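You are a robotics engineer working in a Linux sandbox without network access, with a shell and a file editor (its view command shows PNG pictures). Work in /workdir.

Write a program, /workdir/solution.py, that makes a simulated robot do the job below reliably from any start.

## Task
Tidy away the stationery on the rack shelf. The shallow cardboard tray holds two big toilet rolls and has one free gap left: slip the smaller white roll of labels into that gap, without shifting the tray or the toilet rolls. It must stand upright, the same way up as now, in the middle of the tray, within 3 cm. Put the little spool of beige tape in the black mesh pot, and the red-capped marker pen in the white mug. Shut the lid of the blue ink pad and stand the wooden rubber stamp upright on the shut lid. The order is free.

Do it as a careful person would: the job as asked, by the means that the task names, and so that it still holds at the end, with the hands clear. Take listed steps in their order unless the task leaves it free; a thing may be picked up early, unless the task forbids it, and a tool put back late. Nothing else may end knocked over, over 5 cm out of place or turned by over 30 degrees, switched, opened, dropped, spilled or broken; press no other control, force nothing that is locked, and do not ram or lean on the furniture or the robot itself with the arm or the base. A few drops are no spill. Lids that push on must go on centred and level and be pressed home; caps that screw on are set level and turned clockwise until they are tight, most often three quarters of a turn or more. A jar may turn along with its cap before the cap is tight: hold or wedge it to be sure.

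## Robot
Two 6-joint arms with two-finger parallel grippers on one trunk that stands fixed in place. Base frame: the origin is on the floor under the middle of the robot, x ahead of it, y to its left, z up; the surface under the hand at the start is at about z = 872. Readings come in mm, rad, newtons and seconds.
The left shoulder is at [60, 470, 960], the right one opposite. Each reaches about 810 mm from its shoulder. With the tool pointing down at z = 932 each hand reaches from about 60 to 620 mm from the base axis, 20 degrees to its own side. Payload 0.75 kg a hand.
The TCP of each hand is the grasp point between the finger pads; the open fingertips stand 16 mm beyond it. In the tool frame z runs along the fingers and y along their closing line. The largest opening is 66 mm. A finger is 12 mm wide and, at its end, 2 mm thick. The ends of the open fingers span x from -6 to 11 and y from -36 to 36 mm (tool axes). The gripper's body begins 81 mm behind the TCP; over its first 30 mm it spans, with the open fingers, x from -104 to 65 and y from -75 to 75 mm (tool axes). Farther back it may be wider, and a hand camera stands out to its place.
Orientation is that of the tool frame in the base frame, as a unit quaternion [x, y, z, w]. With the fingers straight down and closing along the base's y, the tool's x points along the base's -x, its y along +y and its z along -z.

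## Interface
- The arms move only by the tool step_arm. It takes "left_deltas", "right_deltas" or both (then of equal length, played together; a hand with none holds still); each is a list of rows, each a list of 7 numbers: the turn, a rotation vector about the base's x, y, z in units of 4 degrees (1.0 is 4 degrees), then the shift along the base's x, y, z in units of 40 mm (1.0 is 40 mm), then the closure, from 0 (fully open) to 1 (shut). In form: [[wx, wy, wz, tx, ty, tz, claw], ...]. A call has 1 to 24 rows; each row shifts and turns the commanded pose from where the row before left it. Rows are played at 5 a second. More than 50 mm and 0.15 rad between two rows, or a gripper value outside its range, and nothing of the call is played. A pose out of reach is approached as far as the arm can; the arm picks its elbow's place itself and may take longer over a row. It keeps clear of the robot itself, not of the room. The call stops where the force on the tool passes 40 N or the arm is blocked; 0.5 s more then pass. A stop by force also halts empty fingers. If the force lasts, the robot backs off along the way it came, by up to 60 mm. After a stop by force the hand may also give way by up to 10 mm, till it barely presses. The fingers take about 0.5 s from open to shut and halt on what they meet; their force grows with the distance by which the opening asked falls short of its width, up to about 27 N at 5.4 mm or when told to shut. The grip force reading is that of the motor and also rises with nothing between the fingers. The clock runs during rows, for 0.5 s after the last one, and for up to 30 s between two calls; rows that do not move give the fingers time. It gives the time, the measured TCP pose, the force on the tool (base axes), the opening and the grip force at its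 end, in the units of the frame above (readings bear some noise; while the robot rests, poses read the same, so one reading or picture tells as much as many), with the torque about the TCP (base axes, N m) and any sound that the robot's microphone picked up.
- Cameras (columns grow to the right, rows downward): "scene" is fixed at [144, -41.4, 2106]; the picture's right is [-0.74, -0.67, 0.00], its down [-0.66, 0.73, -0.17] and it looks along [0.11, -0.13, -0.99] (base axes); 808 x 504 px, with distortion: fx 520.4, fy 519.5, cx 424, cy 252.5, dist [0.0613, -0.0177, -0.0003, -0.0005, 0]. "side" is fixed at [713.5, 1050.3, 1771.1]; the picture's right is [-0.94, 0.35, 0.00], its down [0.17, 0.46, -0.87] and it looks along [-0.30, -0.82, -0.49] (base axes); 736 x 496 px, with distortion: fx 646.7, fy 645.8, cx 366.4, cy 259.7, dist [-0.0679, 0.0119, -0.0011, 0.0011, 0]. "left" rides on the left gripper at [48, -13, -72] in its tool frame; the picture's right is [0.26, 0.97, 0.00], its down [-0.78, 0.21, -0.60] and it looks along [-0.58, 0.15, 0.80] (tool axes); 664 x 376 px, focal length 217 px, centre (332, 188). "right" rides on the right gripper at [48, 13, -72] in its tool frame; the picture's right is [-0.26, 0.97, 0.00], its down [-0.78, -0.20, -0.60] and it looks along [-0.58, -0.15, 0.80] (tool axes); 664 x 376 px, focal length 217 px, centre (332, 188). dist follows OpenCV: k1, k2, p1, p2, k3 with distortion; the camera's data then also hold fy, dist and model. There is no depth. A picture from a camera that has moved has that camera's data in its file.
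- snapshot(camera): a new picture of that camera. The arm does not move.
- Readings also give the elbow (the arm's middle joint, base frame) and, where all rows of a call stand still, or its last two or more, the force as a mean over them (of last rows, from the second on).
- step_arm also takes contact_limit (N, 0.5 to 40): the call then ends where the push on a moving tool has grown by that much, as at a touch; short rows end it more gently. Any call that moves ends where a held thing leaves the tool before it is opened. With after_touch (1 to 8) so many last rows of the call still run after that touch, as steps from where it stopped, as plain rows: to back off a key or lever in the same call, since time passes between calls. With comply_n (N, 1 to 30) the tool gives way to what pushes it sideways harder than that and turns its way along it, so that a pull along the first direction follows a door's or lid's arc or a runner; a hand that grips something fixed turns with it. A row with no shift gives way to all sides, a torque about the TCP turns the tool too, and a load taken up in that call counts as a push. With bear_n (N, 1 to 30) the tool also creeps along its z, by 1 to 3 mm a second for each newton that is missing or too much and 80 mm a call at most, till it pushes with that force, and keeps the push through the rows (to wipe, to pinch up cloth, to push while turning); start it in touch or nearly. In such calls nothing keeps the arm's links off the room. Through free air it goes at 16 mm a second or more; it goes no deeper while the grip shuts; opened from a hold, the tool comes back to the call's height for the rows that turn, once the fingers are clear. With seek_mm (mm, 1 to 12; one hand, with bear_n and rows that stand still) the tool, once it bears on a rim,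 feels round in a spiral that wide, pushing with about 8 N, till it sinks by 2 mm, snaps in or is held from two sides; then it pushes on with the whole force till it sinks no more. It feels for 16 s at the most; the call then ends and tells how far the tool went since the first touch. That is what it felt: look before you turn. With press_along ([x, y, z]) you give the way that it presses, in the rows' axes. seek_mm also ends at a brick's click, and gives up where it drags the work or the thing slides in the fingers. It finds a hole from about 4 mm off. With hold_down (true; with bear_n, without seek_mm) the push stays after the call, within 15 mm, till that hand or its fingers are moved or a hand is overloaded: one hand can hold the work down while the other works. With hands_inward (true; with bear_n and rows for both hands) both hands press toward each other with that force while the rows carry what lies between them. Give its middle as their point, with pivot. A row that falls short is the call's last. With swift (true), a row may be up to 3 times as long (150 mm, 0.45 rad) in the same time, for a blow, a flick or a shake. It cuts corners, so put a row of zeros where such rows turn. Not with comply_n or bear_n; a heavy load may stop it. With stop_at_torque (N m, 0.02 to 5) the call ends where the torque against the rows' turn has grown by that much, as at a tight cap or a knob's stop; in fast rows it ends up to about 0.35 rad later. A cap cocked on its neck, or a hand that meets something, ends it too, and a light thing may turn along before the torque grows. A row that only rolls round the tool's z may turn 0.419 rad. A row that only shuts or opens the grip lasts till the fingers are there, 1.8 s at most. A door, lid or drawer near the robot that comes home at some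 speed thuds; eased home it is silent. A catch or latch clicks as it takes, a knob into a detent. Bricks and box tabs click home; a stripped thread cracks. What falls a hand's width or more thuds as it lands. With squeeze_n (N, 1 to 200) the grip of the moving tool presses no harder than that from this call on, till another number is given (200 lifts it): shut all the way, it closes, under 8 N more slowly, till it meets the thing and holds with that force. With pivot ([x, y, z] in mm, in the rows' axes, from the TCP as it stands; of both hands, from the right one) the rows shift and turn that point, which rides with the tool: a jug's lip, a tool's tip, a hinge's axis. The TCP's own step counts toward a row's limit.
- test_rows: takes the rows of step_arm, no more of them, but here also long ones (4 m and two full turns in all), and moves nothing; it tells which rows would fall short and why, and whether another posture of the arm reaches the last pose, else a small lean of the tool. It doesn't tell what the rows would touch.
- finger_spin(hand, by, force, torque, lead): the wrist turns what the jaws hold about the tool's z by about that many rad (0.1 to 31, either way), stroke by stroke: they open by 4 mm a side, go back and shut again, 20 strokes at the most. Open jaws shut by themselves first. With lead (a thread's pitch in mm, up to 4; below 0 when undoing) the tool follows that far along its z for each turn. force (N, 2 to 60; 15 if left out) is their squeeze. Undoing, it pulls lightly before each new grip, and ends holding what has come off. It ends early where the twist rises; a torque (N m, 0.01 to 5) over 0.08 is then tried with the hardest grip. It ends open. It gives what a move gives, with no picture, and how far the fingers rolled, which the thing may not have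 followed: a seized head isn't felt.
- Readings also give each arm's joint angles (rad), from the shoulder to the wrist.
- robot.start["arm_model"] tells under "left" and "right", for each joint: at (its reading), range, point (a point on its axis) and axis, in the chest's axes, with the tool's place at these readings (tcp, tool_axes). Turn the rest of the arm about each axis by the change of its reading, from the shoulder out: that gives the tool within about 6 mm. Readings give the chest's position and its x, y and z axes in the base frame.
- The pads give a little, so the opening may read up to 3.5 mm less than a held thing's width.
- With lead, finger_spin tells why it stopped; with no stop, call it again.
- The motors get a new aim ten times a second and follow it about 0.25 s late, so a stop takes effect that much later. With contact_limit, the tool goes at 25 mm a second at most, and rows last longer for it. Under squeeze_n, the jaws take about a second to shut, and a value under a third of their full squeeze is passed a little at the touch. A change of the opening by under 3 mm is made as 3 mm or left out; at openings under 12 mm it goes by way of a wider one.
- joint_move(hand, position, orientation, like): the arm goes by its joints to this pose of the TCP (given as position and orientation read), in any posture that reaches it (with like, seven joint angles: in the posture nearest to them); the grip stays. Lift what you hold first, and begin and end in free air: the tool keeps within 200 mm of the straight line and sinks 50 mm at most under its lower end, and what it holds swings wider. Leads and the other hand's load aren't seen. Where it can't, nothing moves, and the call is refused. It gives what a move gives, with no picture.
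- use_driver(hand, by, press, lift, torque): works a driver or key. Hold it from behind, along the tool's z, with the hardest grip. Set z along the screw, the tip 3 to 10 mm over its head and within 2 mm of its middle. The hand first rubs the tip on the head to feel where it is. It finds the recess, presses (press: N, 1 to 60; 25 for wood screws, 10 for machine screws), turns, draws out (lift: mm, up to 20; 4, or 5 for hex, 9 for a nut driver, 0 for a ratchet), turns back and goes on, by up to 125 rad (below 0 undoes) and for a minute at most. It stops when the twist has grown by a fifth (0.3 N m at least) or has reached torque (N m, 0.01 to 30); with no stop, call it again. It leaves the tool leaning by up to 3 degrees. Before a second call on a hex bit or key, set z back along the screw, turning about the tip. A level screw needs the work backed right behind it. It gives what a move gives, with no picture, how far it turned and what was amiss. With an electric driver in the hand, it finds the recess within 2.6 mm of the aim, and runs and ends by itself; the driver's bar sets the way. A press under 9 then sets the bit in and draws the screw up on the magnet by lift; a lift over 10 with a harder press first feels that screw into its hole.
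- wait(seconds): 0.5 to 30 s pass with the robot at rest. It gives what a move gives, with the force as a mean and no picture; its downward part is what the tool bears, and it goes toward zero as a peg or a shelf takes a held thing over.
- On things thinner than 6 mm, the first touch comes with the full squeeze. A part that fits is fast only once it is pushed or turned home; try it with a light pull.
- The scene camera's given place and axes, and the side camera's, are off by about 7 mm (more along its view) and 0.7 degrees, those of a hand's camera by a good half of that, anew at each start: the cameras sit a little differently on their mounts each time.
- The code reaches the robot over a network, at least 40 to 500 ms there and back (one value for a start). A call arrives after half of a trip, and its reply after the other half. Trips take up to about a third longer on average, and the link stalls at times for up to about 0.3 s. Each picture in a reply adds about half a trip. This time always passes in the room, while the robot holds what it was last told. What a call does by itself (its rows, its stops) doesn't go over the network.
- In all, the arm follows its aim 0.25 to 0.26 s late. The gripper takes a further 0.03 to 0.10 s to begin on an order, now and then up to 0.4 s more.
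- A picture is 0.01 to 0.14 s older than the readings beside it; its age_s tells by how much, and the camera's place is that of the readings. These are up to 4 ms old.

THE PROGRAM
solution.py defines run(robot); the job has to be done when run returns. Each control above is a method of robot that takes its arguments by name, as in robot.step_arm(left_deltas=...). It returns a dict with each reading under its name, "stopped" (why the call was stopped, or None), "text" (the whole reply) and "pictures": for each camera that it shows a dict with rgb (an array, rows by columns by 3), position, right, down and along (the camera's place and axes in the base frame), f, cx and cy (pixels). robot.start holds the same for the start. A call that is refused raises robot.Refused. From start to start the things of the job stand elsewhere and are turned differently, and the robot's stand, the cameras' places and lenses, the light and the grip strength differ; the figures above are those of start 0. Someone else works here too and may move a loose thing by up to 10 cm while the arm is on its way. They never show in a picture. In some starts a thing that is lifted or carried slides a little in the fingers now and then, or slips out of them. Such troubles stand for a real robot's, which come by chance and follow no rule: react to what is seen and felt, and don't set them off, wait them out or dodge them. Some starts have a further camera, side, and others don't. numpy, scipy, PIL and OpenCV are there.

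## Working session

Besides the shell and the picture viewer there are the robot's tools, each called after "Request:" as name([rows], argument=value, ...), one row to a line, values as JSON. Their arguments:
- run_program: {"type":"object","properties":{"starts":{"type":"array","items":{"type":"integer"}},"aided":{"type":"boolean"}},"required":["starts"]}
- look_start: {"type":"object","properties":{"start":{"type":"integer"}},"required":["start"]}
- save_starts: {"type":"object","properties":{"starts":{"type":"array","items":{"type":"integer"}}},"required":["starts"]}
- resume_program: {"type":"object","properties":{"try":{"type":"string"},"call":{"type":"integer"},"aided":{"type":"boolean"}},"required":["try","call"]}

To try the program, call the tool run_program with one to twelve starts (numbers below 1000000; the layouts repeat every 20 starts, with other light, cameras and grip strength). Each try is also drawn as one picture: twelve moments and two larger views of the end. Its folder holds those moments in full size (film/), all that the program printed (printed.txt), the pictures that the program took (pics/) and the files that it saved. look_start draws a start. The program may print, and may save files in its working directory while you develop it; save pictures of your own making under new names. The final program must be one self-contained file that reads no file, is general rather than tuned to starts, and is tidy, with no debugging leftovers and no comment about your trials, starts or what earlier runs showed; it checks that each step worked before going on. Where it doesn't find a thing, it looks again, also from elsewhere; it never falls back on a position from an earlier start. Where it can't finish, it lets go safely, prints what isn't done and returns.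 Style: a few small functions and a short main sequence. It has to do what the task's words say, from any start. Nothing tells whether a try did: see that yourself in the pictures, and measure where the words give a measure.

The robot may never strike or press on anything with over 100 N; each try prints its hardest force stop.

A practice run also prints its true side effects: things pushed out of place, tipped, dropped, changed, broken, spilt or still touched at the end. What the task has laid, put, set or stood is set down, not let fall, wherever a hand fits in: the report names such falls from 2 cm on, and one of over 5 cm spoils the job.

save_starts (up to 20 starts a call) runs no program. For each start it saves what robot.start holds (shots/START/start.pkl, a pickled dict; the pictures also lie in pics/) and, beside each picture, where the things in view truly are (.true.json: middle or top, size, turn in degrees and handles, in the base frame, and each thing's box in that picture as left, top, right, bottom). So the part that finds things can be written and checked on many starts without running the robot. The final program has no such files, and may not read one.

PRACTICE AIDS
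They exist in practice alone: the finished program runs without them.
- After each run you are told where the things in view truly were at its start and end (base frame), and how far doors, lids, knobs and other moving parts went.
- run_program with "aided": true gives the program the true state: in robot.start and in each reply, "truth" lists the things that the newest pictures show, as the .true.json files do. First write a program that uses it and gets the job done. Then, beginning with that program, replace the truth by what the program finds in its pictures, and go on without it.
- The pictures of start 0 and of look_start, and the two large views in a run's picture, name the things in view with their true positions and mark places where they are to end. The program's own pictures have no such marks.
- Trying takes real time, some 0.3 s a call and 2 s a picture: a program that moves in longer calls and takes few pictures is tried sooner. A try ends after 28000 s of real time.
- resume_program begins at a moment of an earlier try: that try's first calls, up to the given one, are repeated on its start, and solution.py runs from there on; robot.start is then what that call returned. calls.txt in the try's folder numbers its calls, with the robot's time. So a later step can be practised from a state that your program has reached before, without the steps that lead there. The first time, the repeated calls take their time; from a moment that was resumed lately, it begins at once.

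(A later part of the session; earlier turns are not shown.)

```bash
cd /workdir && cat src/a_shapes.py src/b1_vision.py
```

```text
"""Tidy the stationery on the rack shelf.

Each thing is a small 3-D model whose outlines are fitted to the hand cameras' pictures. One Kalman
filter holds the places of the things and the errors of the arms, so moves are planned in true
coordinates. Lengths are in mm, poses are 4 x 4 matrices.
"""
from dataclasses import dataclass
from itertools import product

import cv2
import numpy as np
from scipy.linalg import block_diag
from scipy.optimize import differential_evolution
from scipy.spatial import ConvexHull
from scipy.spatial.transform import Rotation

SHELF = 872.0
WORK_AREA = np.array([(160, -760), (735, 330)])
UP = np.array([0.0, 0.0, 1.0])
DEG = np.pi / 180


# ---------------------------------------------------------------- geometry

def spin(vector):
    return cv2.Rodrigues(np.asarray(vector, float))[0]


def about_x(angle):
    return spin((angle, 0, 0))


def about_y(angle):
    return spin((0, angle, 0))


def about_z(angle):
    return spin((0, 0, angle))


def frame(position=(0, 0, 0), axes=np.eye(3)):
    pose = np.eye(4)
    pose[:3, :3], pose[:3, 3] = axes, position
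    return pose


def placed(pose, points):
    return np.asarray(points, float) @ pose[:3, :3].T + pose[:3, 3]


def shifted(pose, shift):
    return frame(pose[:3, 3] + shift, pose[:3, :3])


def heading_of(pose):
    return np.arctan2(pose[1, 0], pose[0, 0])


def between(start, goal):
    """Shift and rotation vector that lead from one pose to the other."""
    turn = Rotation.from_matrix(goal[:3, :3] @ start[:3, :3].T).as_rotvec()
    return np.r_[goal[:3, 3] - start[:3, 3], turn]


def moved(pose, twist):
    return frame(pose[:3, 3] + twist[:3], spin(twist[3:]) @ pose[:3, :3])


def unit(vector):
    return vector / (np.linalg.norm(vector, axis=-1, keepdims=True) + 1e-9)


def box(xs, ys, zs):
    """All combinations of the coordinates: the corners of a box, or a grid."""
    return np.array(list(product(xs, ys, zs)), float)


def lathe(*rings, count=40):
    """Corners of a round body given as (radius, height) rings."""
    angles = np.arange(count) * 2 * np.pi / count
    return np.array([(r * np.cos(a), r * np.sin(a), z) for r, z in rings for a in angles])


def disc(radius, top):
    return lathe((radius, top - 0.2), (radius, top))


def rod(radius, start, end):
    """Corners of a round rod that lies on the shelf along x."""
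    return lathe((radius, start), (radius, end), count=20)[:, ::-1] + (0, 0, PEN_AXIS)


def skin(hulls, spacing):
    """Points all over the surfaces of convex bodies."""
    weights = np.array([(i, j, 14 - i - j) for i in range(15) for j in range(15 - i)]) / 14
    points = np.vstack([*hulls, *((weights @ c[ConvexHull(c).simplices]).reshape(-1, 3) for c in hulls)])
    return points[np.unique(points // spacing, axis=0, return_index=True)[1]]


# ---------------------------------------------------------------- models

def tint(rgb):
    """Log brightness, yellowness and redness; their differences hardly depend on the light."""
    mix = np.float32([[0.13, 0.5, 1.0], [0.13, 0.5, -1.0], [0.13, -1.0, 0.0]])
    return np.log(np.asarray(rgb, np.float32) + 20) @ mix


STEEL, PAPER, GREY, BLACK = (110, 120, 127), (170, 173, 171), (94, 96, 93), (46, 47, 50)
CORE, CARD, WOOD, BEIGE = (45, 37, 27), (83, 69, 51), (120, 101, 80), (149, 140, 104)
RED, BLUE, INK = (131, 61, 61), (27, 37, 73), (24, 25, 28)
PEN_AXIS, ANY_YAW = 8.75, range(0, 360, 15)
SHUT, UPRIGHT, OPEN, FLAT = 0, 86, 100, 180


class Part:
    """A convex piece of a thing. A clear part hides nothing; an unlined one shows no outline of its own."""

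    def __init__(self, corners, colour, clear=False, lined=True):
        self.corners, self.tint, self.clear, self.lined = corners, tint(colour), clear, lined
        self.planes = np.unique(ConvexHull(corners).equations.round(4), axis=0)
        self.centre = corners.mean(0)
        self.reach = np.linalg.norm(corners - self.centre, axis=1).max()

    def depth(self, eye, rays):
        """How far along each ray the part is met; infinite for a miss."""
        depths, aim = np.full(len(rays), np.inf), self.centre - eye
        close = (rays @ aim) ** 2 > (aim @ aim - self.reach ** 2) * np.einsum('ij,ij->i', rays, rays)
        if close.any():
            slope = self.planes[:, :3] @ rays[close].T + 1e-9
            crossing = -(self.planes[:, :3] @ eye + self.planes[:, 3])[:, None] / slope
            near = np.where(slope < 0, crossing, 0).max(0)
            depths[close] = np.where(near < np.where(slope > 0, crossing, np.inf).min(0), near, np.inf)
        return depths


class Thing:
    """A rigid model with its origin on the shelf.

    `clarity` is the support that a picture of it usually gives. A thing that is not round has `yaws` to try,
    and its first part's colour at the height `key`. Once disturbed, it may have come to rest otherwise:
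    `upsets` lists the parts, pose and yaws for that. `solids` and `hollow` tell where a hand cannot go."""

    def __init__(self, name, parts, clarity=0.8, yaws=(0,), key=None, upsets=(), solids=None, hollow=None):
        self.name, self.parts, self.clarity, self.key = name, parts, clarity, key
        self.rests, self.solids, self.hollow = [(parts, np.eye(4), yaws), *upsets], solids, hollow
        self.base = self.slot = self.holder = None
        self.missing, self.stowed = True, False

    def hulls(self):
        return [part.corners for part in self.solids or self.parts]

    def distance(self, points):
        """Distance of points, given in the thing's frame, from its material."""
        gaps = np.min([(p.planes[:, :3] @ points.T + p.planes[:, 3:]).max(0) for p in self.solids or self.parts], 0)
        if self.hollow:
            radius, floor = self.hollow
            gaps = np.maximum(gaps, np.minimum(radius - np.hypot(*points[:, :2].T), points[:, 2] - floor))
        return gaps


def toilet_roll():
    body = Part(lathe((56, 4), (56, 100), (55.4, 101.8)), PAPER)
    floor = Part(lathe((88, 0), (88, 4), count=12), CARD, lined=False)
    return Thing('toilet roll', [body, Part(disc(20.3, 102), CORE), floor], 0.68, solids=[body])


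def label_roll():
    return Thing('label roll', [Part(lathe((33.2, 0), (33.2, 51.8)), PAPER), Part(disc(11.6, 52), CORE)], 0.75)


def tape_spool():
    pin = Part(lathe((3.9, 0), (3.9, 42), count=12), PAPER)
    parts = [Part(lathe((25, 11), (25, 30.6)), BEIGE), Part(disc(12.9, 31), PAPER), pin]
    return Thing('tape spool', parts, 0.82, upsets=[(parts, frame((0, 14, 1.8), about_x(27.5 * DEG)), ANY_YAW)])


def pen_pot():
    foot, rim = Part(lathe((39.6, 0), (39.6, 9)), BLACK), Part(lathe((40.1, 91.5), (40.1, 98)), BLACK, clear=True)
    with_margin = Part(lathe((40, 0), (52, 70), (52, 98)), BLACK)
    return Thing('mesh pot', [foot, rim], 0.62, solids=[with_margin], hollow=(37.5, 5))


def mug():
    body = Part(lathe((35, 0), (38, 6), (39.4, 94.8)), PAPER)
    any_handle = Part(lathe((50, 20), (77, 45), (77, 70), (60, 86), count=16), PAPER)
    return Thing('mug', [body, Part(disc(35.7, 95), GREY)], 0.52, solids=[body, any_handle], hollow=(34.5, 10))


def marker_pen():
    """The origin is under the middle of the cap, and x points to the tail."""
    parts = [Part(rod(8.6, -23, 24.4), RED), Part(rod(8.25, 24.4, 103.4), PAPER), Part(rod(8, 103.4, 110.6), RED)]
    return Thing('marker pen', parts, yaws=range(0, 360, 5), key=PEN_AXIS)


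def rubber_stamp():
    block = np.vstack([box((-30.2, 30.2), (-14.3, 14.3), (3, 15.5)), box((-29, 29), (-13, 13), [17])])
    knob = lathe((7.6, 38), (13, 51), (15.2, 57), (15.5, 62), (14.5, 67.5), (11, 72.5), (4.6, 76.8), count=20)
    neck = lathe((7, 17), (7.6, 38), count=12)
    parts = [Part(corners, WOOD) for corners in (block, knob, neck)]
    return Thing('stamp', parts, yaws=range(0, 180, 15), key=62,
                 upsets=[(parts, frame((0, 62, 14.3), about_x(89 * DEG)), ANY_YAW)])


def lid_frame(angle):
    """The ink pad's hinge runs along x; the shut lid points from it along -y."""
    return frame((0, 36, 9), about_x(-angle * DEG))


PAD_FORMS = {angle: [Part(box((-54.5, 54.5), (-36, 36), (0, 8.5)), BLUE),
                     Part(placed(lid_frame(angle), box((-54.5, 54.5), (-71.7, 0.5), (0, 7))), BLUE)]
             for angle in (SHUT, UPRIGHT, OPEN, FLAT)}


def ink_pad():
    upsets = [(PAD_FORMS[angle], np.eye(4), range(-48, 49, 8)) for angle in (SHUT, UPRIGHT, FLAT)]
    return Thing('ink pad', PAD_FORMS[OPEN], yaws=range(0, 360, 8), key=9, upsets=upsets)


def cardboard_tray():
    walls = [box(xs, ys, (0, 30)) for xs, ys in (((-150, 150), (-80, -77)), ((-150, 150), (77, 80)),
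                                                 ((-150, -147), (-80, 80)), ((147, 150), (-80, 80)))]
    return Thing('tray', [Part(c, CARD) for c in walls + [box((-150, 150), (-80, 80), (0, 4))]])


def rack():
    """The goods at the back of the shelf and the rack's sides."""
    zones = (((635, 900), (-400, 500), (0, 108)), ((550, 900), (130, 500), (0, 108)),
             ((100, 900), (-900, -765), (0, 400)), ((100, 900), (535, 700), (0, 400)))
    return Thing('rack', [Part(box(*zone), STEEL) for zone in zones])


def finger_hulls(opening):
    """The tips, shafts and roots of the two fingers, in the tool frame."""
    sections = [(16, (0.4, 10.2), (-0.45, 1.15)), (-6, (-7.4, 14.7), (1.7, 10.6)), (-27, (-20, 20), (3.5, 21)),
                (-42, (-27, 29), (4.5, 25)), (-60, (-20, 24), (5.5, 27))]
    return [np.vstack([box(xs, side * (opening / 2 + np.array(ys)), [z]) for z, xs, ys in sections[a:b]])
            for a, b in ((0, 2), (1, 3), (2, 5)) for side in (-1, 1)]


def gripper_skin(opening):
    """Points on the fingers, their carriage and rail, the motor, the cameras and the wrist."""
    carriage = box((-20, 20), (-opening / 2 - 26, opening / 2 + 26), (-82, -60))
    body = [box((-37, 29), (-75, 75), (-96, -70)), box((-113, 12), (-28, 28), (-130, -90)),
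            box((40, 61), (-21, 21), (-92, -71))]
    wrist = box((-42, 42), (-42, 42), (-240, -127))
    return np.vstack([skin(finger_hulls(opening), 6), skin([carriage, *body], 12), skin([wrist], 25)])


# ---------------------------------------------------------------- pictures

class View:
    """A hand camera's picture. All points and poses given to it are in the camera's frame."""

    def __init__(self, picture):
        tints = cv2.GaussianBlur(tint(picture['rgb']), (0, 0), 0.7)
        self.image = np.dstack([tints, np.ones_like(tints[..., 0])])
        self.focal, self.centre = picture['f'], np.array([picture['cx'], picture['cy']]) - 0.5

    def pixels(self, points):
        return points[..., :2] / np.maximum(points[..., 2:], 3) * self.focal + self.centre

    def rays(self, pixels):
        return np.c_[(pixels - self.centre) / self.focal, np.ones(len(pixels))]

    def cover(self, hulls):
        free = np.ones(self.image.shape[:2], np.uint8)
        for corners in hulls:
            cv2.fillConvexPoly(free, cv2.convexHull(self.pixels(corners).astype(np.int32)), 0)
        self.image[..., 3] = cv2.erode(free, np.ones((5, 5)))

    def at(self, pixels):
        """The tints at these pixels, and whether they are in free view."""
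        values = cv2.remap(self.image, pixels.astype(np.float32), None, cv2.INTER_LINEAR)
        return values[..., :3], values[..., 3] > 0.99

    def contrast(self, pixels, normals, width):
        (inside, free), (outside, also_free) = self.at(pixels - width * normals), self.at(pixels + width * normals)
        return inside - outside, free & also_free

    def area(self, corners, colour):
        """How many square mm of a colour show within the outline of a convex body."""
        region = np.zeros(self.image.shape[:2], np.uint8)
        cv2.fillConvexPoly(region, cv2.convexHull(self.pixels(corners).astype(np.int32)), 1)
        hues = self.image[region * self.image[..., 3] > 0][:, 1:3] - tint(STEEL)[1:]
        count = np.sum(likeness(hues, (tint(colour) - tint(STEEL))[1:]) > 0.85)
        return count * (corners[:, 2].mean() / self.focal) ** 2


def likeness(seen, expected):
    """1 for equal contrasts, 0 for unrelated ones, -1 for opposite ones."""
    size = np.einsum('...i,...i', seen, seen) + np.einsum('...i,...i', expected, expected)
    return 2 * np.einsum('...i,...i', seen, expected) / (size + 0.001)


def first_hits(rays, scene):
    """The depth and the tint of the first opaque part on each ray."""
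    nearest, tints = np.full(len(rays), np.inf), np.tile(tint(STEEL), (len(rays), 1))
    for thing, pose in scene:
        eye, local = -pose[:3, 3] @ pose[:3, :3], rays @ pose[:3, :3]
        for part in thing.parts:
            if not part.clear:
                depth = part.depth(eye, local)
                tints[depth < nearest] = part.tint
                nearest = np.minimum(nearest, depth)
    return nearest, tints


def silhouette(view, corners, spacing=3.0):
    """Points along the outline of a convex body, and the outline's outward normals in the picture."""
    order = cv2.convexHull(view.pixels(corners).astype(np.float32), returnPoints=False).ravel()
    ring = corners[np.r_[order, order[0]]]
    lengths = np.r_[0, np.cumsum(np.linalg.norm(np.diff(ring, axis=0), axis=1))]
    stations = np.arange(spacing / 2, lengths[-1], spacing)
    points = np.stack([np.interp(stations, lengths, column) for column in ring.T], 1)
    along = unit(np.diff(view.pixels(ring), axis=0))[np.searchsorted(lengths, stations) - 1]
    return points, along[:, ::-1] * (1, -1)


class Outline:
    """The edges that a thing would show at a pose, among other things."""

    def __init__(self, view, thing, pose, others=()):
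        parts = [part for part in thing.parts if part.lined]
        pieces = [silhouette(view, placed(pose, part.corners)) for part in parts]
        points, normals = (np.vstack(column) for column in zip(*pieces))
        tints = np.repeat([part.tint for part in parts], [len(p) for p, _ in pieces], 0)
        outside = view.rays(view.pixels(points) + 0.8 * normals)
        depth, behind = first_hits(outside, [(thing, pose)])
        own = (depth > points[:, 2] - 3) & (np.abs(tints - behind).sum(1) > 0.03)
        self.size = max(own.sum(), 1)
        depth, behind = first_hits(outside[own], [(thing, pose), *others])
        shown = (depth > points[own, 2] - 3) & (points[own, 2] > 15)
        self.view, self.points, self.normals = view, points[own][shown], normals[own][shown]
        self.contrasts = (tints[own] - behind)[shown]

    def support(self, shifts=np.zeros((1, 3)), width=2.0):
        """For each shift: how well the picture bears the outline out, and the share of it in view."""
        if not len(self.points):
            return np.zeros((2, len(shifts)))
        width = np.hypot(width, 0.8 * self.view.focal / self.points[:, 2:])
        seen, free = self.view.contrast(self.view.pixels(self.points + shifts[:, None]), self.normals, width)
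        count, match = free.sum(1), likeness(seen, self.contrasts)
        return (match * np.abs(match) * free).sum(1) / (count + 0.05 * self.size), count / self.size

    def offsets(self, reach):
        """How many pixels along its normal each point's edge lies, and how far that can be trusted."""
        steps = np.arange(-reach - 1, reach + 1.1, 0.5)
        normals = self.normals[:, None]
        pixels = self.view.pixels(self.points)[:, None] + steps[:, None] * normals
        slope = np.linalg.norm(self.view.contrast(pixels, normals, 0.7)[0] * (2, 1, 1), axis=2)
        seen, free = self.view.contrast(pixels, normals, 1.8)
        before, here, after = slope[:, :-2], slope[:, 1:-1], slope[:, 2:]
        quality = (likeness(seen, self.contrasts[:, None]).clip(0) + 0.3) * np.minimum(slope / 0.12, 1) * free
        quality = quality[:, 1:-1] * (here >= before) * (here > after)
        best = np.arange(len(quality)), np.argmax(quality * np.exp(-0.5 * (steps[1:-1] / reach) ** 2), 1)
        fine = 0.25 * (before - after)[best] / np.minimum((before - 2 * here + after)[best], -1e-6)
        return steps[1:-1][best[1]] + np.clip(fine, -0.5, 0.5), quality[best] / 1.3

    def gradients(self, origin):
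        """Pixels that each point moves along its normal for a twist of the thing about `origin`."""
        depth = self.points[:, 2:]
        slant = -(self.normals * self.points[:, :2]).sum(1, keepdims=True) / depth
        by_shift = np.c_[self.normals, slant] * self.view.focal / depth
        return np.c_[by_shift, np.cross(self.points - origin, by_shift)]


def fit_outline(view, thing, pose, spread, others, start):
    """Fit a thing's pose, expected at `pose` with covariance `spread`, from `start` on.

    Returns the twist from `pose` to the fit and the information that the picture gives about it."""
    twist, information = between(pose, start), np.zeros((6, 6))
    for reach in (7, 5, 3, 2, 2):
        now = moved(pose, twist)
        outline = Outline(view, thing, now, others)
        if len(outline.points) < 8:
            break
        (offsets, trust), gradients = outline.offsets(reach), outline.gradients(now[:3, 3])
        offsets = offsets + gradients @ twist
        noise = np.hypot(1.2, 0.8 * view.focal / outline.points[:, 2])
        for scale in (1, 0.5, 0.3):
            weights = trust / noise ** 2 / (1 + ((offsets - gradients @ twist) / (scale * reach)) ** 2)
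            information = gradients.T @ (gradients * weights[:, None])
            twist = np.linalg.solve(np.eye(6) + spread @ information, spread @ gradients.T @ (weights * offsets))
    return twist, information
```

```bash
cd /workdir && cat src/b2_filter.py src/c_arm_model.py src/d_arm.py
```

```text
class Filter:
    """Kalman filter over slots of six numbers."""

    def __init__(self):
        self.mean, self.cov = np.zeros(0), np.zeros((0, 0))

    def add(self, cov):
        self.mean, self.cov = np.r_[self.mean, np.zeros(6)], block_diag(self.cov, cov)
        return slice(len(self.mean) - 6, len(self.mean))

    def fade(self, slot, keep, sigma):
        """Keep a share of what is known about a slot, whose spread is otherwise `sigma`."""
        self.mean[slot] *= keep
        self.cov[slot] *= keep
        self.cov[:, slot] *= keep
        self.cov[slot, slot] += np.diag((1 - keep ** 2) * np.square(sigma))

    def jacobian(self, pose_of, slots):
        base, matrix = pose_of(), np.zeros((6, len(self.mean)))
        for i in np.r_[slots]:
            self.mean[i] += 1e-4
            matrix[:, i] = between(base, pose_of()) / 1e-4
            self.mean[i] -= 1e-4
        return matrix

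    def update(self, jacobian, spread, twist, information):
        gain = self.cov @ jacobian.T
        self.mean += gain @ np.linalg.solve(spread, twist)
        self.cov -= gain @ np.linalg.solve(np.eye(6) + information @ spread, information) @ gain.T
        self.cov = (self.cov + self.cov.T) / 2


# ---------------------------------------------------------------- arms

class Setback(Exception):
    """A step went wrong and has to be tried again."""


class Lost(Setback):
    """A thing is nowhere to be seen."""


def succeeds(action, *arguments):
    try:
        action(*arguments)
    except Setback as setback:
        print('setback:', setback)
        return False
    return True


def tool_axes(heading, tilt=0.0, roll=0.0):
    """The fingers point down, tilted toward the heading."""
    return about_z(heading) @ about_y(np.pi - tilt) @ about_z(roll)


def camera_pose(picture):
    axes = np.array([picture['right'], picture['down'], picture['along']]).T
    return frame(picture['position'], Rotation.from_matrix(axes).as_matrix())


class Chain:
    """Kinematics of one arm: waist, shoulder, elbow and a wrist of roll, pitch and roll."""

    RANGE = np.array([(-2.0, -1.6, 0.3, -2.6, 0.35, -2.92), (2.0, 1.17, 3.0, 2.6, 2.12, 2.92)])
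    BEND = np.array([0, 0.196, -0.196, 0, 0, 0])

    def __init__(self, model, chest):
        shoulder, elbow, wrist, tcp = np.array([model['point'][i] for i in (1, 3, 5)] + [model['tcp']])
        self.shoulder = shoulder + chest
        self.upper, self.fore, self.hand = np.linalg.norm([elbow - shoulder, wrist - elbow, tcp - wrist], axis=1)

    def pose(self, joints):
        waist, shoulder, elbow, roll, pitch, twist = joints + self.BEND
        upper = about_z(waist) @ about_y(shoulder)
        fore = upper @ about_y(elbow)
        tool = fore @ about_z(roll) @ about_y(pitch) @ about_z(twist)
        return frame(self.shoulder + self.upper * upper[:, 2] + self.fore * fore[:, 2] + self.hand * tool[:, 2], tool)

    def to_wrist(self, pose):
        return pose[:3, 3] - self.hand * pose[:3, 2] - self.shoulder

    def joints(self, pose):
        """The elbow-up joint angles for a pose; out of reach, the elbow is straight."""
        x, y, z = self.to_wrist(pose)
        cosine = (x * x + y * y + z * z - self.upper ** 2 - self.fore ** 2) / (2 * self.upper * self.fore)
        waist, elbow = np.arctan2(y, x), np.arccos(min(cosine, 1))
        shoulder = np.arctan2(np.hypot(x, y), z) - np.arctan2(self.fore * np.sin(elbow),
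                                                              self.upper + self.fore * np.cos(elbow))
        wrist = (about_z(waist) @ about_y(shoulder + elbow)).T @ pose[:3, :3]
        return np.array([waist, shoulder, elbow, np.arctan2(wrist[1, 2], wrist[0, 2]),
                         np.arccos(np.clip(wrist[2, 2], -1, 1)), np.arctan2(wrist[2, 1], -wrist[2, 0])]) - self.BEND

    def dead_band(self, joints):
        """How far the command leads each joint when it falls and when it rises; friction grows with the load."""
        shoulder = 0.7 + 0.003 * np.hypot(*self.to_wrist(self.pose(joints))[:2])
        return np.array([(-0.12, -shoulder, -0.65, -0.12, -0.15, -0.15), (0.12, 0, 0, 0.12, 0.15, 0.15)]) * DEG

    def overreach(self, pose):
        return np.linalg.norm(self.to_wrist(pose)) - (self.upper + self.fore - 20)

    def within_reach(self, pose):
        """The pose, leaned outward about the TCP as far as it takes to reach it."""
        for _ in range(6):
            if self.overreach(pose) < 0.2:
                break
            lever = np.cross(pose[:3, 2], unit(self.to_wrist(pose)))
            angle = min(self.overreach(pose) / (self.hand * np.linalg.norm(lever) + 1), 0.3)
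            pose = moved(pose, np.r_[0, 0, 0, angle * unit(lever)])
        return pose


class Arm:
    """An arm that is asked for true poses: it allows for its joints' offsets and dead bands."""

    OFFSETS = np.array([1.5, 1.5, 2, 4, 4, 4]) * DEG
    DRIFT = np.array([2, 2, 2, 0.35 * DEG, 0.35 * DEG, 0.35 * DEG])
    MOUNT = np.array([4, 4, 4, 0.3 * DEG, 0.3 * DEG, 0.3 * DEG])
    WIDE, ALOFT = 66.0, SHELF + 125

    def __init__(self, robot, side, belief):
        self.robot, self.side, self.belief = robot, side, belief
        model, chest = robot.start['arm_model'][side], np.array(robot.start['chest position'])
        self.chain = Chain(model, chest)
        tool = frame(chest + model['tcp'], Rotation.from_matrix(np.transpose(model['tool_axes'])).as_matrix())
        self.nominal_mount = np.linalg.inv(tool) @ camera_pose(robot.start['pictures'][side])
        self.home = frame(self.chain.shoulder + (230, 0, 190), tool_axes(0))
        self.joints, self.opening = self.chain.joints(tool), robot.start[side + '_grip_width']
        self.wind_up, self.closure, self.calibrations, self.load = np.zeros(6), 0.0, 0, None
        self.offsets = belief.add(self.offset_spread())
        self.drift, self.mount = belief.add(np.diag(self.DRIFT ** 2)), belief.add(np.diag(self.MOUNT ** 2))
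        hulls = finger_hulls(self.opening)
        self.fingers = Thing('fingers', [Part(c, INK, lined=i < 2) for i, c in enumerate(hulls[:4])], 1.1)
        self.fingers.base, self.fingers.slot, self.fingers.holder = np.eye(4), belief.add(np.zeros((6, 6))), self

    def offset_spread(self):
        """The joints may be off by degrees, but in such a way that the TCP stays within millimetres."""
        working = np.array([0, 0.4, 1.2, 0, 1.5, 0])
        levers = np.array([between(self.chain.pose(working), self.chain.pose(working + step))[:3] / 1e-3
                           for step in 1e-3 * np.eye(6)])
        return np.linalg.inv(np.diag(self.OFFSETS ** -2) + levers @ levers.T / 4 ** 2)

    def pose(self, joints=None):
        joints = self.joints if joints is None else joints
        return moved(self.chain.pose(joints + self.belief.mean[self.offsets]), self.belief.mean[self.drift])

    def solve(self, pose):
        return self.chain.joints(moved(pose, -self.belief.mean[self.drift])) - self.belief.mean[self.offsets]

    def lens(self):
        """The camera's pose in the tool frame."""
        return moved(self.nominal_mount, self.belief.mean[self.mount])

    def camera(self):
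        return self.pose() @ self.lens()

    def grasp(self):
        """The tool's pose in the frame of the thing that it holds."""
        return np.linalg.inv(moved(self.load.base, self.belief.mean[self.load.slot]))

    def note(self, reading):
        """Take in a new reading of the tool's pose."""
        travel = np.linalg.norm(between(self.chain.pose(self.joints), reading) * (1, 1, 1, 150, 150, 150))
        self.belief.fade(self.drift, np.exp(-travel / 250), self.DRIFT)
        self.joints = self.chain.joints(reading)

    def view(self):
        picture = self.robot.snapshot(camera=self.side)['pictures'][self.side]
        self.note(camera_pose(picture) @ np.linalg.inv(self.nominal_mount))
        return View(picture)

    def play(self, rows, **options):
        for first in range(0, len(rows), 24):
            try:
                reply = self.robot.step_arm(**{self.side + '_deltas': rows[first:first + 24]}, **options)
            except self.robot.Refused as refusal:
                raise Setback(refusal) from None
            axes = Rotation.from_quat(reply[self.side + '_orientation']).as_matrix()
            self.note(frame(reply[self.side + '_position'], axes))
            self.opening = reply[self.side + '_grip_width']
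            if reply['stopped']:
                self.wind_up = np.zeros(6)
            if self.load and self.closure == 1 and self.opening < 2.5:
                lost, self.load = self.load, None
                lost.base, lost.holder, lost.missing = self.pose() @ lost.base, None, True
                raise Setback(f'the {lost.name} has slipped out of the fingers')
            if reply['stopped']:
                raise Setback(reply['stopped'])

    def follow(self, poses):
        """Pass through poses; each joint's command leads it by its dead band."""
        rows, aim = [], self.chain.pose(self.joints + self.wind_up)
        targets = np.array([self.solve(pose) for pose in poses])
        changes = np.diff([self.joints, *targets], axis=0)
        if np.abs(changes).max() > 1:
            raise Setback('the way would flip the wrist')
        for joints, change in zip(targets, changes):
            low, high = self.chain.dead_band(joints)
            self.wind_up = np.clip(self.wind_up + change * (high - low) / (0.08 * DEG), low, high)
            twist = between(aim, self.chain.pose(joints + self.wind_up))
            count = int(max(np.linalg.norm(twist[:3]) / 42, np.linalg.norm(twist[3:]) / 0.14)) + 1
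            rows += count * [[*(twist[3:] / (4 * DEG * count)), *(twist[:3] / (40 * count)), self.closure]]
            aim = moved(aim, twist)
        self.play(rows + [[0, 0, 0, 0, 0, 0, self.closure]])

    def grip(self, opening):
        self.closure = 1 - opening / self.WIDE
        self.play(2 * [[0, 0, 0, 0, 0, 0, self.closure]])

    def line(self, goal, pace=20):
        """Go straight, by `pace` mm a row."""
        start = self.pose()
        twist = between(start, goal)
        count = int(np.linalg.norm(twist * (1, 1, 1, 150, 150, 150)) / pace) + 1
        self.follow([self.chain.within_reach(moved(start, twist * (k + 1) / count)) for k in range(count)])

    def settle(self, goal, pace=20, tolerance=1.3):
        """Go straight, then take up what the joints' friction has left. A stretched arm is less exact."""
        for limit in (10, 5, 5):
            self.line(goal, pace)
            miss = np.linalg.norm(between(self.pose(), self.chain.within_reach(goal))[:3])
            miss *= np.sin(min(self.joints[2] + Chain.BEND[2], np.pi / 2))
            if miss < tolerance:
                break
            if miss > limit:
                raise Setback('something holds the hand up')

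    def land(self, goal):
        """Come down to a pose; the last millimetres are the most exact when they are gone separately."""
        self.settle(shifted(goal, 15 * UP), 20, 2)
        self.line(shifted(goal, 6 * UP), 6)
        self.settle(goal, 4)

    def outer_points(self):
        points = [*finger_hulls(self.opening), box((-113, 61), (-28, 28), [-90]), box((-37, 29), (-75, 75), [-70])]
        if self.load:
            points.append(placed(np.linalg.inv(self.grasp()), np.vstack(self.load.hulls())))
        return np.vstack(points)

    def aloft(self, pose):
        """The pose, raised till hand and load pass over everything on the shelf."""
        points = self.outer_points()
        for _ in range(3):
            pose = self.chain.within_reach(shifted(pose, max(self.ALOFT - placed(pose, points)[:, 2].min(), 0) * UP))
        return pose

    def travel(self, goal):
        """Rise, then swing over to the place above the goal."""
        if self.aloft(self.pose())[2, 3] > self.pose()[2, 3] + 8:
            self.line(self.aloft(self.pose()))
        end = self.solve(self.aloft(goal))
        count = int(np.abs((end - self.joints) / (0.06, 0.07, 0.1, 0.12, 0.12, 0.13)).max() + 0.9)
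        if count:
            self.follow([self.aloft(self.pose(joints)) for joints in np.linspace(self.joints, end, count + 1)[1:]])

    def withdraw(self):
        """Rise clear of everything and open the fingers wide."""
        self.travel(self.pose())
        if self.closure and not self.load:
            self.grip(self.WIDE)
```

```bash
cd /workdir && cat src/e_world.py src/f_handling.py
```

```text
# ---------------------------------------------------------------- the things on the shelf

class World:
    """The arms and the things, and what the pictures have told about them."""

    FOUND, KEPT = 0.76, 0.55
    FIT_NOISE = np.diag(np.square([0.3, 0.3, 0.6, 0.3 * DEG, 0.3 * DEG, 0.3 * DEG]))
    HELD = (2, 2, 2, 4, 4, 4)
    LOOKOUTS = ((440, -290), (280, -280), (280, -70), (420, -90), (300, -520), (490, -540), (310, 130), (430, 130),
                (200, 40), (200, -200), (210, -420), (230, -660), (400, -660), (560, -400), (520, -140))

    def __init__(self, robot):
        self.belief, self.view = Filter(), None
        self.arms = self.right, self.left = Arm(robot, 'right', self.belief), Arm(robot, 'left', self.belief)
        self.working = self.right
        self.rolls = [toilet_roll(), toilet_roll()]
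        self.labels, self.tape, self.pot, self.mug = label_roll(), tape_spool(), pen_pot(), mug()
        self.pen, self.stamp, self.pad = marker_pen(), rubber_stamp(), ink_pad()
        self.tray, self.rack, self.pad_place = cardboard_tray(), rack(), None
        self.things = [*self.rolls, self.pad, self.labels, self.mug, self.pot, self.tape, self.pen, self.stamp]
        for thing in self.things:
            thing.slot = self.belief.add(np.zeros((6, 6)))

    def pose(self, thing):
        if thing is self.tray:
            a, b = sorted((self.pose(roll)[:3, 3] for roll in self.rolls), key=lambda place: place[1])
            return frame((a + b) / 2, about_z(np.arctan2(b[1] - a[1], b[0] - a[0])))
        pose = moved(thing.base, self.belief.mean[thing.slot])
        return thing.holder.pose() @ pose if thing.holder else pose

    def expect(self, thing, pose, sigma, holder=None):
        """Start afresh on a thing's pose, given in the holder's frame if it has one."""
        thing.base, thing.holder, thing.missing = pose, holder, False
        self.belief.fade(thing.slot, 0, np.multiply(sigma, (1, 1, 1, DEG, DEG, DEG)))

    def doubt(self, thing, sigma):
        """Allow for a thing having been nudged."""
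        self.belief.cov[thing.slot, thing.slot] += np.diag(np.square([sigma, sigma, 0, 0, 0, sigma * DEG * bool(thing.key)]))

    def scene(self, without=(), seen_from=np.eye(4)):
        known = [thing for thing in self.things if not thing.missing]
        known += [self.tray] if all(roll.base is not None for roll in self.rolls) else []
        return [(thing, np.linalg.inv(seen_from) @ self.pose(thing)) for thing in known if thing not in without]

    def outline(self, thing, camera):
        return Outline(self.view, thing, np.linalg.inv(camera) @ self.pose(thing), self.scene([thing], camera))

    def fit(self, arm, thing, start, least, in_view):
        """Fit a thing from the pose `start` on. A fit with the support and the share in view asked is taken in,
        and its support is returned."""
        def relative():
            return np.linalg.inv(arm.camera()) @ self.pose(thing)
        jacobian = self.belief.jacobian(relative, (arm.offsets, arm.drift, arm.mount, thing.slot))
        spread = jacobian @ self.belief.cov @ jacobian.T + self.FIT_NOISE
        others = self.scene([thing], arm.camera())
        twist, information = fit_outline(self.view, thing, relative(), spread, others, start)
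        (support,), (share,) = Outline(self.view, thing, moved(relative(), twist), others).support()
        if support < least * thing.clarity or share < in_view or twist @ np.linalg.solve(spread, twist) > 30:
            return 0
        self.belief.update(jacobian, spread, twist, information)
        return support

    def track(self, arm, thing, shifts):
        """Look for a thing at small shifts from where it is expected."""
        camera = arm.camera()
        shifts = shifts @ camera[:3, :3]
        support, share = self.outline(thing, camera).support(shifts)
        best = shifts[np.argmax(support * (share > 0.25) - 0.004 * np.linalg.norm(shifts, axis=1))]
        return self.fit(arm, thing, shifted(np.linalg.inv(camera) @ self.pose(thing), best), self.KEPT, 0.25) > 0

    def candidates(self, arm, thing, area, rest, yaws):
        """The best supported poses of a thing on free places of an area of the shelf."""
        camera, found = arm.camera(), []
        to_camera, others = np.linalg.inv(camera), self.scene([thing], camera)
        taken = [(other, np.linalg.inv(pose)) for other, pose in self.scene([thing])
                 if not other.holder and not (other is self.tray and thing in self.rolls)]
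        steps = box(np.arange(-22.5, 23, 3), np.arange(-22.5, 23, 3), [0])
        for tile in box(*(np.arange(low + 24, high + 24, 48) for low, high in area.T), [SHELF]):
            spots = placed(to_camera, tile + steps + placed(rest, (thing.key or thing.parts[0].centre[2]) * UP))
            tints, keep = (values[0] for values in self.view.at(self.view.pixels(spots)[None]))
            keep &= np.linalg.norm(spots, axis=1) < 480
            if thing.key:
                keep &= likeness(tints - tint(STEEL), thing.parts[0].tint - tint(STEEL)) > 0.8
            for other, to_other in taken if keep.any() else ():
                keep &= other.distance(placed(to_other, tile + steps + 2 * UP)) > 5
            for yaw in yaws if keep.any() else ():
                pose, shifts = to_camera @ frame(tile, about_z(yaw)) @ rest, steps[keep] @ camera[:3, :3]
                support, share = Outline(self.view, thing, pose, others).support(shifts, 2.5)
                scores = support * np.clip(share / 0.3 - 1.2, 0, 1)
                found.append((scores.max(), shifted(pose, shifts[scores.argmax()])))
        return [pose for score, pose in sorted(found, key=lambda item: -item[0])[:3] if score > 0.35 * thing.clarity]

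    def search(self, arm, thing, radius=None):
        """Look for a thing all over the shelf, or within a radius of its last place, and take the best fit."""
        def state():
            return thing.parts, thing.base, thing.missing, self.belief.mean.copy(), self.belief.cov.copy()
        before, fits, known = state(), [(0, state())], thing.base is not None
        last = self.pose(thing) if known else np.eye(4)
        area = last[:2, 3] + [[-radius], [radius]] if radius else WORK_AREA
        for parts, rest, yaws in thing.rests if known else thing.rests[:1]:
            thing.parts = parts
            sigma = (50, 50, 0.3, 0.1, 0.1, 30 if thing.key else 0) if rest[2, 2] == 1 else (50, 50, 1, 2, 2, 30)
            for pose in self.candidates(arm, thing, area, rest, heading_of(last) + np.array(yaws) * DEG):
                thing.parts = parts
                self.expect(thing, arm.camera() @ pose, sigma)
                fits.append((self.fit(arm, thing, pose, self.FOUND, 0.6), state()))
                thing.parts, thing.base, thing.missing, self.belief.mean[:], self.belief.cov[:] = before
        support, best = max(fits, key=lambda fit: fit[0])
        thing.parts, thing.base, thing.missing, self.belief.mean[:], self.belief.cov[:] = best
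        return support > 0

    def look(self, arm):
        """Take a picture. Returns the things that it shows, and those that it should show but does not."""
        self.view, shown, absent = arm.view(), [], []
        span = np.arange(-12, 12.1, 1.5)
        if arm.calibrations < 3 and arm.opening > arm.WIDE - 1:
            arm.calibrations += self.track(arm, arm.fingers, box(span, span, span))
        self.view.cover([placed(np.linalg.inv(arm.lens()), hull) for hull in finger_hulls(arm.opening)])
        if arm.load:
            self.expect(arm.load, np.linalg.inv(arm.grasp()), self.HELD, arm)
        for thing in sorted(self.things, key=lambda thing: (thing.missing, not thing.holder)):
            if thing.stowed or thing.holder not in (None, arm):
                continue
            if thing.missing:
                shown += [thing] * self.search(arm, thing)
                continue
            (support,), (share,) = self.outline(thing, arm.camera()).support()
            shifts = box(span[::2], span[::2], span[::2]) if thing.holder else box(span, span, [0])
            if share > 0.25 and self.track(arm, thing, shifts):
                shown.append(thing)
            elif share > 0.4 and not thing.holder:
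                if self.search(arm, thing, 140):
                    shown.append(thing)
                elif support < 0.25 * thing.clarity:
                    absent.append(thing)
        return shown, absent

    def watch(self, arm, thing, planned):
        """Look, and give up an approach if the thing is no longer where the plan has it."""
        self.doubt(thing, 1)
        absent = self.look(arm)[1]
        change = between(planned, self.pose(thing)) * (1, 1, 1, 60, 60, 60)
        if thing in absent or np.linalg.norm(change) > 16:
            raise Setback(f'the {thing.name} has moved')

    def distance(self, arm, thing):
        return np.linalg.norm(self.pose(thing)[:3, 3] - arm.chain.shoulder)

    def use(self, arm):
        """Make room for an arm by sending the other one home."""
        if arm is not self.working:
            self.working.travel(self.working.home)
        self.working = arm
        return arm

    def sweep(self, things):
        """Look from place after place until none of the things is missing."""
        places = np.array(self.LOOKOUTS)
        if things[0].base is not None:
            places = places[np.argsort(np.linalg.norm(places + (20, 0) - self.pose(things[0])[:2, 3], axis=1))]
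        for x, y in places:
            if not any(thing.missing for thing in things):
                return
            arm = self.use(self.left if y > 0 else self.right)
            arm.travel(frame((x, y, SHELF + 245), tool_axes(-0.25 if y > 0 else 0.25)))
            self.look(arm)
        if any(thing.missing for thing in things):
            raise Lost('not found: ' + ', '.join(thing.name for thing in things if thing.missing))

    def viewpoints(self, arm, thing):
        """Poses from which the hand's camera has a close and free view of a thing, the best first."""
        place, rated = self.pose(thing)[:3, 3], []
        self.view.cover([placed(np.linalg.inv(arm.lens()), hull) for hull in finger_hulls(arm.opening)])
        x, y, _ = place - arm.chain.shoulder
        held = arm.load and np.linalg.inv(arm.lens()) @ np.linalg.inv(arm.grasp())
        for turn, shift in product((0, -0.7, 0.7), box((-60, -20, 20, 60), (-70, 0, 70), (170, 205))):
            axes = tool_axes(np.arctan2(y, x) + turn)
            pose = arm.aloft(frame(place + axes @ shift * (1, 1, -1), axes))
            camera, joints = pose @ arm.lens(), arm.solve(pose)
            others = self.scene([thing, arm.load], camera) + ([(arm.load, held)] if arm.load else [])
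            relative = np.linalg.inv(camera) @ self.pose(thing)
            share = Outline(self.view, thing, relative, others).support()[1][0]
            slant = np.hypot(*(camera[:2, 3] - place[:2]))
            if abs(pose[1, 3] + 115) < 585 and (joints == joints.clip(*Chain.RANGE)).all():
                rated.append((share - slant / 700 - 0.02 * np.abs(joints - arm.joints).sum(), pose))
        return [pose for _, pose in sorted(rated, key=lambda item: -item[0])]

    def inspect(self, thing):
        """Make sure of a thing's place by a look from close by; returns the arm that looked."""
        self.doubt(thing, 4)
        for choice in (0, 5, 12, 0):
            self.sweep([thing])
            arm = self.use(min(self.arms, key=lambda arm: (not arm.load, self.distance(arm, thing)
                                                           - 100 * (arm is self.working))))
            poses = self.viewpoints(arm, thing)
            if poses:
                arm.travel(poses[min(choice, len(poses) - 1)])
                if thing in self.look(arm)[0]:
                    return arm
            thing.missing = choice > 0
        raise Setback(f'no clear view of the {thing.name}')


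# ---------------------------------------------------------------- planning and handling

PICK_HEIGHTS, PLACE_HEIGHTS = (110, 60, 25, 0), (112, 75, 40, 12, 0)
TOO_RISKY = 90


def pinch(point, heading, tilt=0.0, roll=0.0, depth=11):
    """The tool's pose when a point lies between the pads, `depth` beyond the TCP."""
    axes = tool_axes(heading, tilt, roll)
    return frame(point - axes @ (5.3, 0, depth), axes)


def all_round(pose, cost=0.0):
    return [(frame(axes=about_z(turn * DEG)) @ pose, cost) for turn in range(0, 360, 10)]


def way_in(arm, pose, heights, direction=UP):
    """Poses that lead down to a pose."""
    return [arm.chain.within_reach(shifted(pose, h * direction)) if h else pose for h in heights]


def risk_meter(world, arm, opening, without=(), load=np.zeros((0, 3))):
    """A function that rates a list of tool poses by how near they come to joint limits and obstacles."""
    hand = gripper_skin(opening)
    obstacles = []
    for thing, pose in world.scene(without) + [(world.rack, frame(SHELF * UP))]:
        corners = placed(pose, np.vstack(thing.hulls()))
        obstacles.append((thing, np.linalg.inv(pose), corners.min(0) - 20, corners.max(0) + 20))

    def risk(poses):
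        joints = np.array([arm.solve(pose) for pose in poses])
        beyond = np.maximum(Chain.RANGE[0] - joints, joints - Chain.RANGE[1]).max()
        total = 4 * np.exp(min(beyond / 0.08, 0)) + 2000 * max(beyond, 0) + 2 * np.abs(joints[:, 3]).max()
        total += 200 * (np.abs(np.diff(joints, axis=0)) > 1).any()
        total += 10 * np.exp(min(arm.chain.overreach(poses[-1]), 0) / 12) + 10 * max(*map(arm.chain.overreach, poses), 0)
        points = np.vstack([placed(pose, hand) for pose in poses] + [placed(pose, load) + 8 * UP for pose in poses])
        gaps = [placed(poses[-1], hand[hand[:, 2] < -10])[:, 2].min() - SHELF]
        low_corner, high_corner = points.min(0), points.max(0)
        for thing, to_thing, low, high in obstacles:
            if (low < high_corner).all() and (high > low_corner).all():
                near = points[points[:, 2] < high[2]]
                near = near[((near > low) & (near < high)).all(1)]
                gaps.append(thing.distance(placed(to_thing, near)).min(initial=30))
        return total + sum(40 * np.exp(-gap / 3) if gap > 0 else 150 - 30 * gap for gap in gaps)
    return risk


def minimise(cost, bounds, start=None):
    best = differential_evolution(cost, bounds, x0=start, seed=0, popsize=max(8, 24 // len(bounds)), maxiter=6 * len(bounds),
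                                  tol=0.02, mutation=(0.4, 0.9), recombination=0.85, polish=False)
    return best.fun, best.x


@dataclass
class Errand:
    """Taking a thing to a target and setting it down.

    `grasps` holds families of tool poses in the thing's frame, each pose with a cost; those of a family serve equally
    well for setting down. The fingers open to `opening` round a `width`. `goal(values, grasp)` gives the thing's last pose and its cost, for values within `bounds`;
    the thing comes in against `direction`."""

    world: World
    thing: Thing
    target: Thing
    grasps: list
    opening: float
    width: float
    goal: callable
    bounds: list
    direction: tuple = (0, 0, 1)

    def placing_cost(self, arm, grasp):
        load = placed(np.linalg.inv(grasp), skin(self.thing.hulls(), 7))
        risk = risk_meter(self.world, arm, self.width + 10, [self.thing], load)

        def cost(values):
            pose, extra = self.goal(values, grasp)
            return extra + risk(way_in(arm, pose @ grasp, PLACE_HEIGHTS, np.array(self.direction)))
        return cost

    def choose(self):
        """The arm, the grasp and the goal's values that are best for both ends of the errand."""
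        world, picks, best = self.world, [], (2 * TOO_RISKY, None)
        for arm in world.arms:
            if max(world.distance(arm, self.thing), world.distance(arm, self.target)) < 800:
                risk = risk_meter(world, arm, self.opening, [self.thing])
                for family in self.grasps:
                    costs = [extra + risk(way_in(arm, world.pose(self.thing) @ grasp, PICK_HEIGHTS))
                             for grasp, extra in family]
                    picks.append((min(costs), arm, family[np.argmin(costs)][0]))
        for cost, arm, grasp in sorted(picks, key=lambda pick: pick[0]):
            if cost < min(best[0] - 8, TOO_RISKY):
                placing, values = minimise(self.placing_cost(arm, grasp), self.bounds)
                if placing < TOO_RISKY and cost + placing < best[0]:
                    best = cost + placing, arm, grasp, values
        if best[1] is None:
            raise Setback(f'no safe way to take the {self.thing.name}')
        return best[1:]

    def pick(self, arm, grasp):
        world, thing = self.world, self.thing
        planned = world.pose(thing)
        world.use(arm).travel(way_in(arm, planned @ grasp, PICK_HEIGHTS)[0])
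        for height in PICK_HEIGHTS[1:-1]:
            arm.line(shifted(world.pose(thing) @ grasp, height * UP))
            world.watch(arm, thing, planned)
            if arm.opening > self.opening + 3:
                arm.grip(self.opening)
        arm.land(world.pose(thing) @ grasp)
        world.watch(arm, thing, planned)
        arm.grip(0)
        if abs(arm.opening - self.width) > 4:
            arm.grip(self.opening)
            raise Setback(f'the fingers missed the {thing.name}')
        origin = world.pose(thing)
        world.expect(thing, np.linalg.inv(arm.pose()) @ origin, world.HELD, arm)
        arm.load = thing
        arm.line(shifted(arm.pose(), 15 * UP), 5)
        world.look(arm)
        return origin

    def place(self, arm, values):
        world, direction = self.world, np.array(self.direction)
        world.inspect(self.target)
        planned = world.pose(self.target)
        cost, values = minimise(self.placing_cost(arm, arm.grasp()), self.bounds, values)
        if cost > TOO_RISKY + 20:
            raise Setback(f'no safe way to set the {self.thing.name} down')

        def tool(height):
            return shifted(self.goal(values, arm.grasp())[0] @ arm.grasp(), height * direction)
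        world.use(arm).travel(tool(PLACE_HEIGHTS[0]))
        for height in PLACE_HEIGHTS[:-1]:
            arm.settle(tool(height), 12, 2)
            world.watch(arm, self.target, planned)
            if self.placing_cost(arm, arm.grasp())(values) > cost + 40:
                raise Setback(f'the {self.thing.name} has slid in the fingers')
        arm.settle(tool(0), 4)

    def put_back(self, arm, origin):
        self.world.use(arm).travel(origin @ arm.grasp())
        arm.land(origin @ arm.grasp())

    def release(self, arm):
        self.world.expect(self.thing, self.world.pose(self.thing), (3, 3, 1.5, 3, 3, 5 if self.thing.key else 0))
        arm.load = None
        arm.grip(self.width + 10)
        arm.line(shifted(arm.pose(), 35 * UP), 9)
        arm.withdraw()

    def run(self):
        self.world.inspect(self.thing)
        arm, grasp, values = self.choose()
        origin = self.pick(arm, grasp)
        for _ in range(4):
            if arm.load and succeeds(self.place, arm, values):
                return self.release(arm)
        if arm.load:
            succeeds(self.put_back, arm, origin)
        if arm.load:
            self.release(arm)
        raise Setback(f'the {self.thing.name} has to be taken again')
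```

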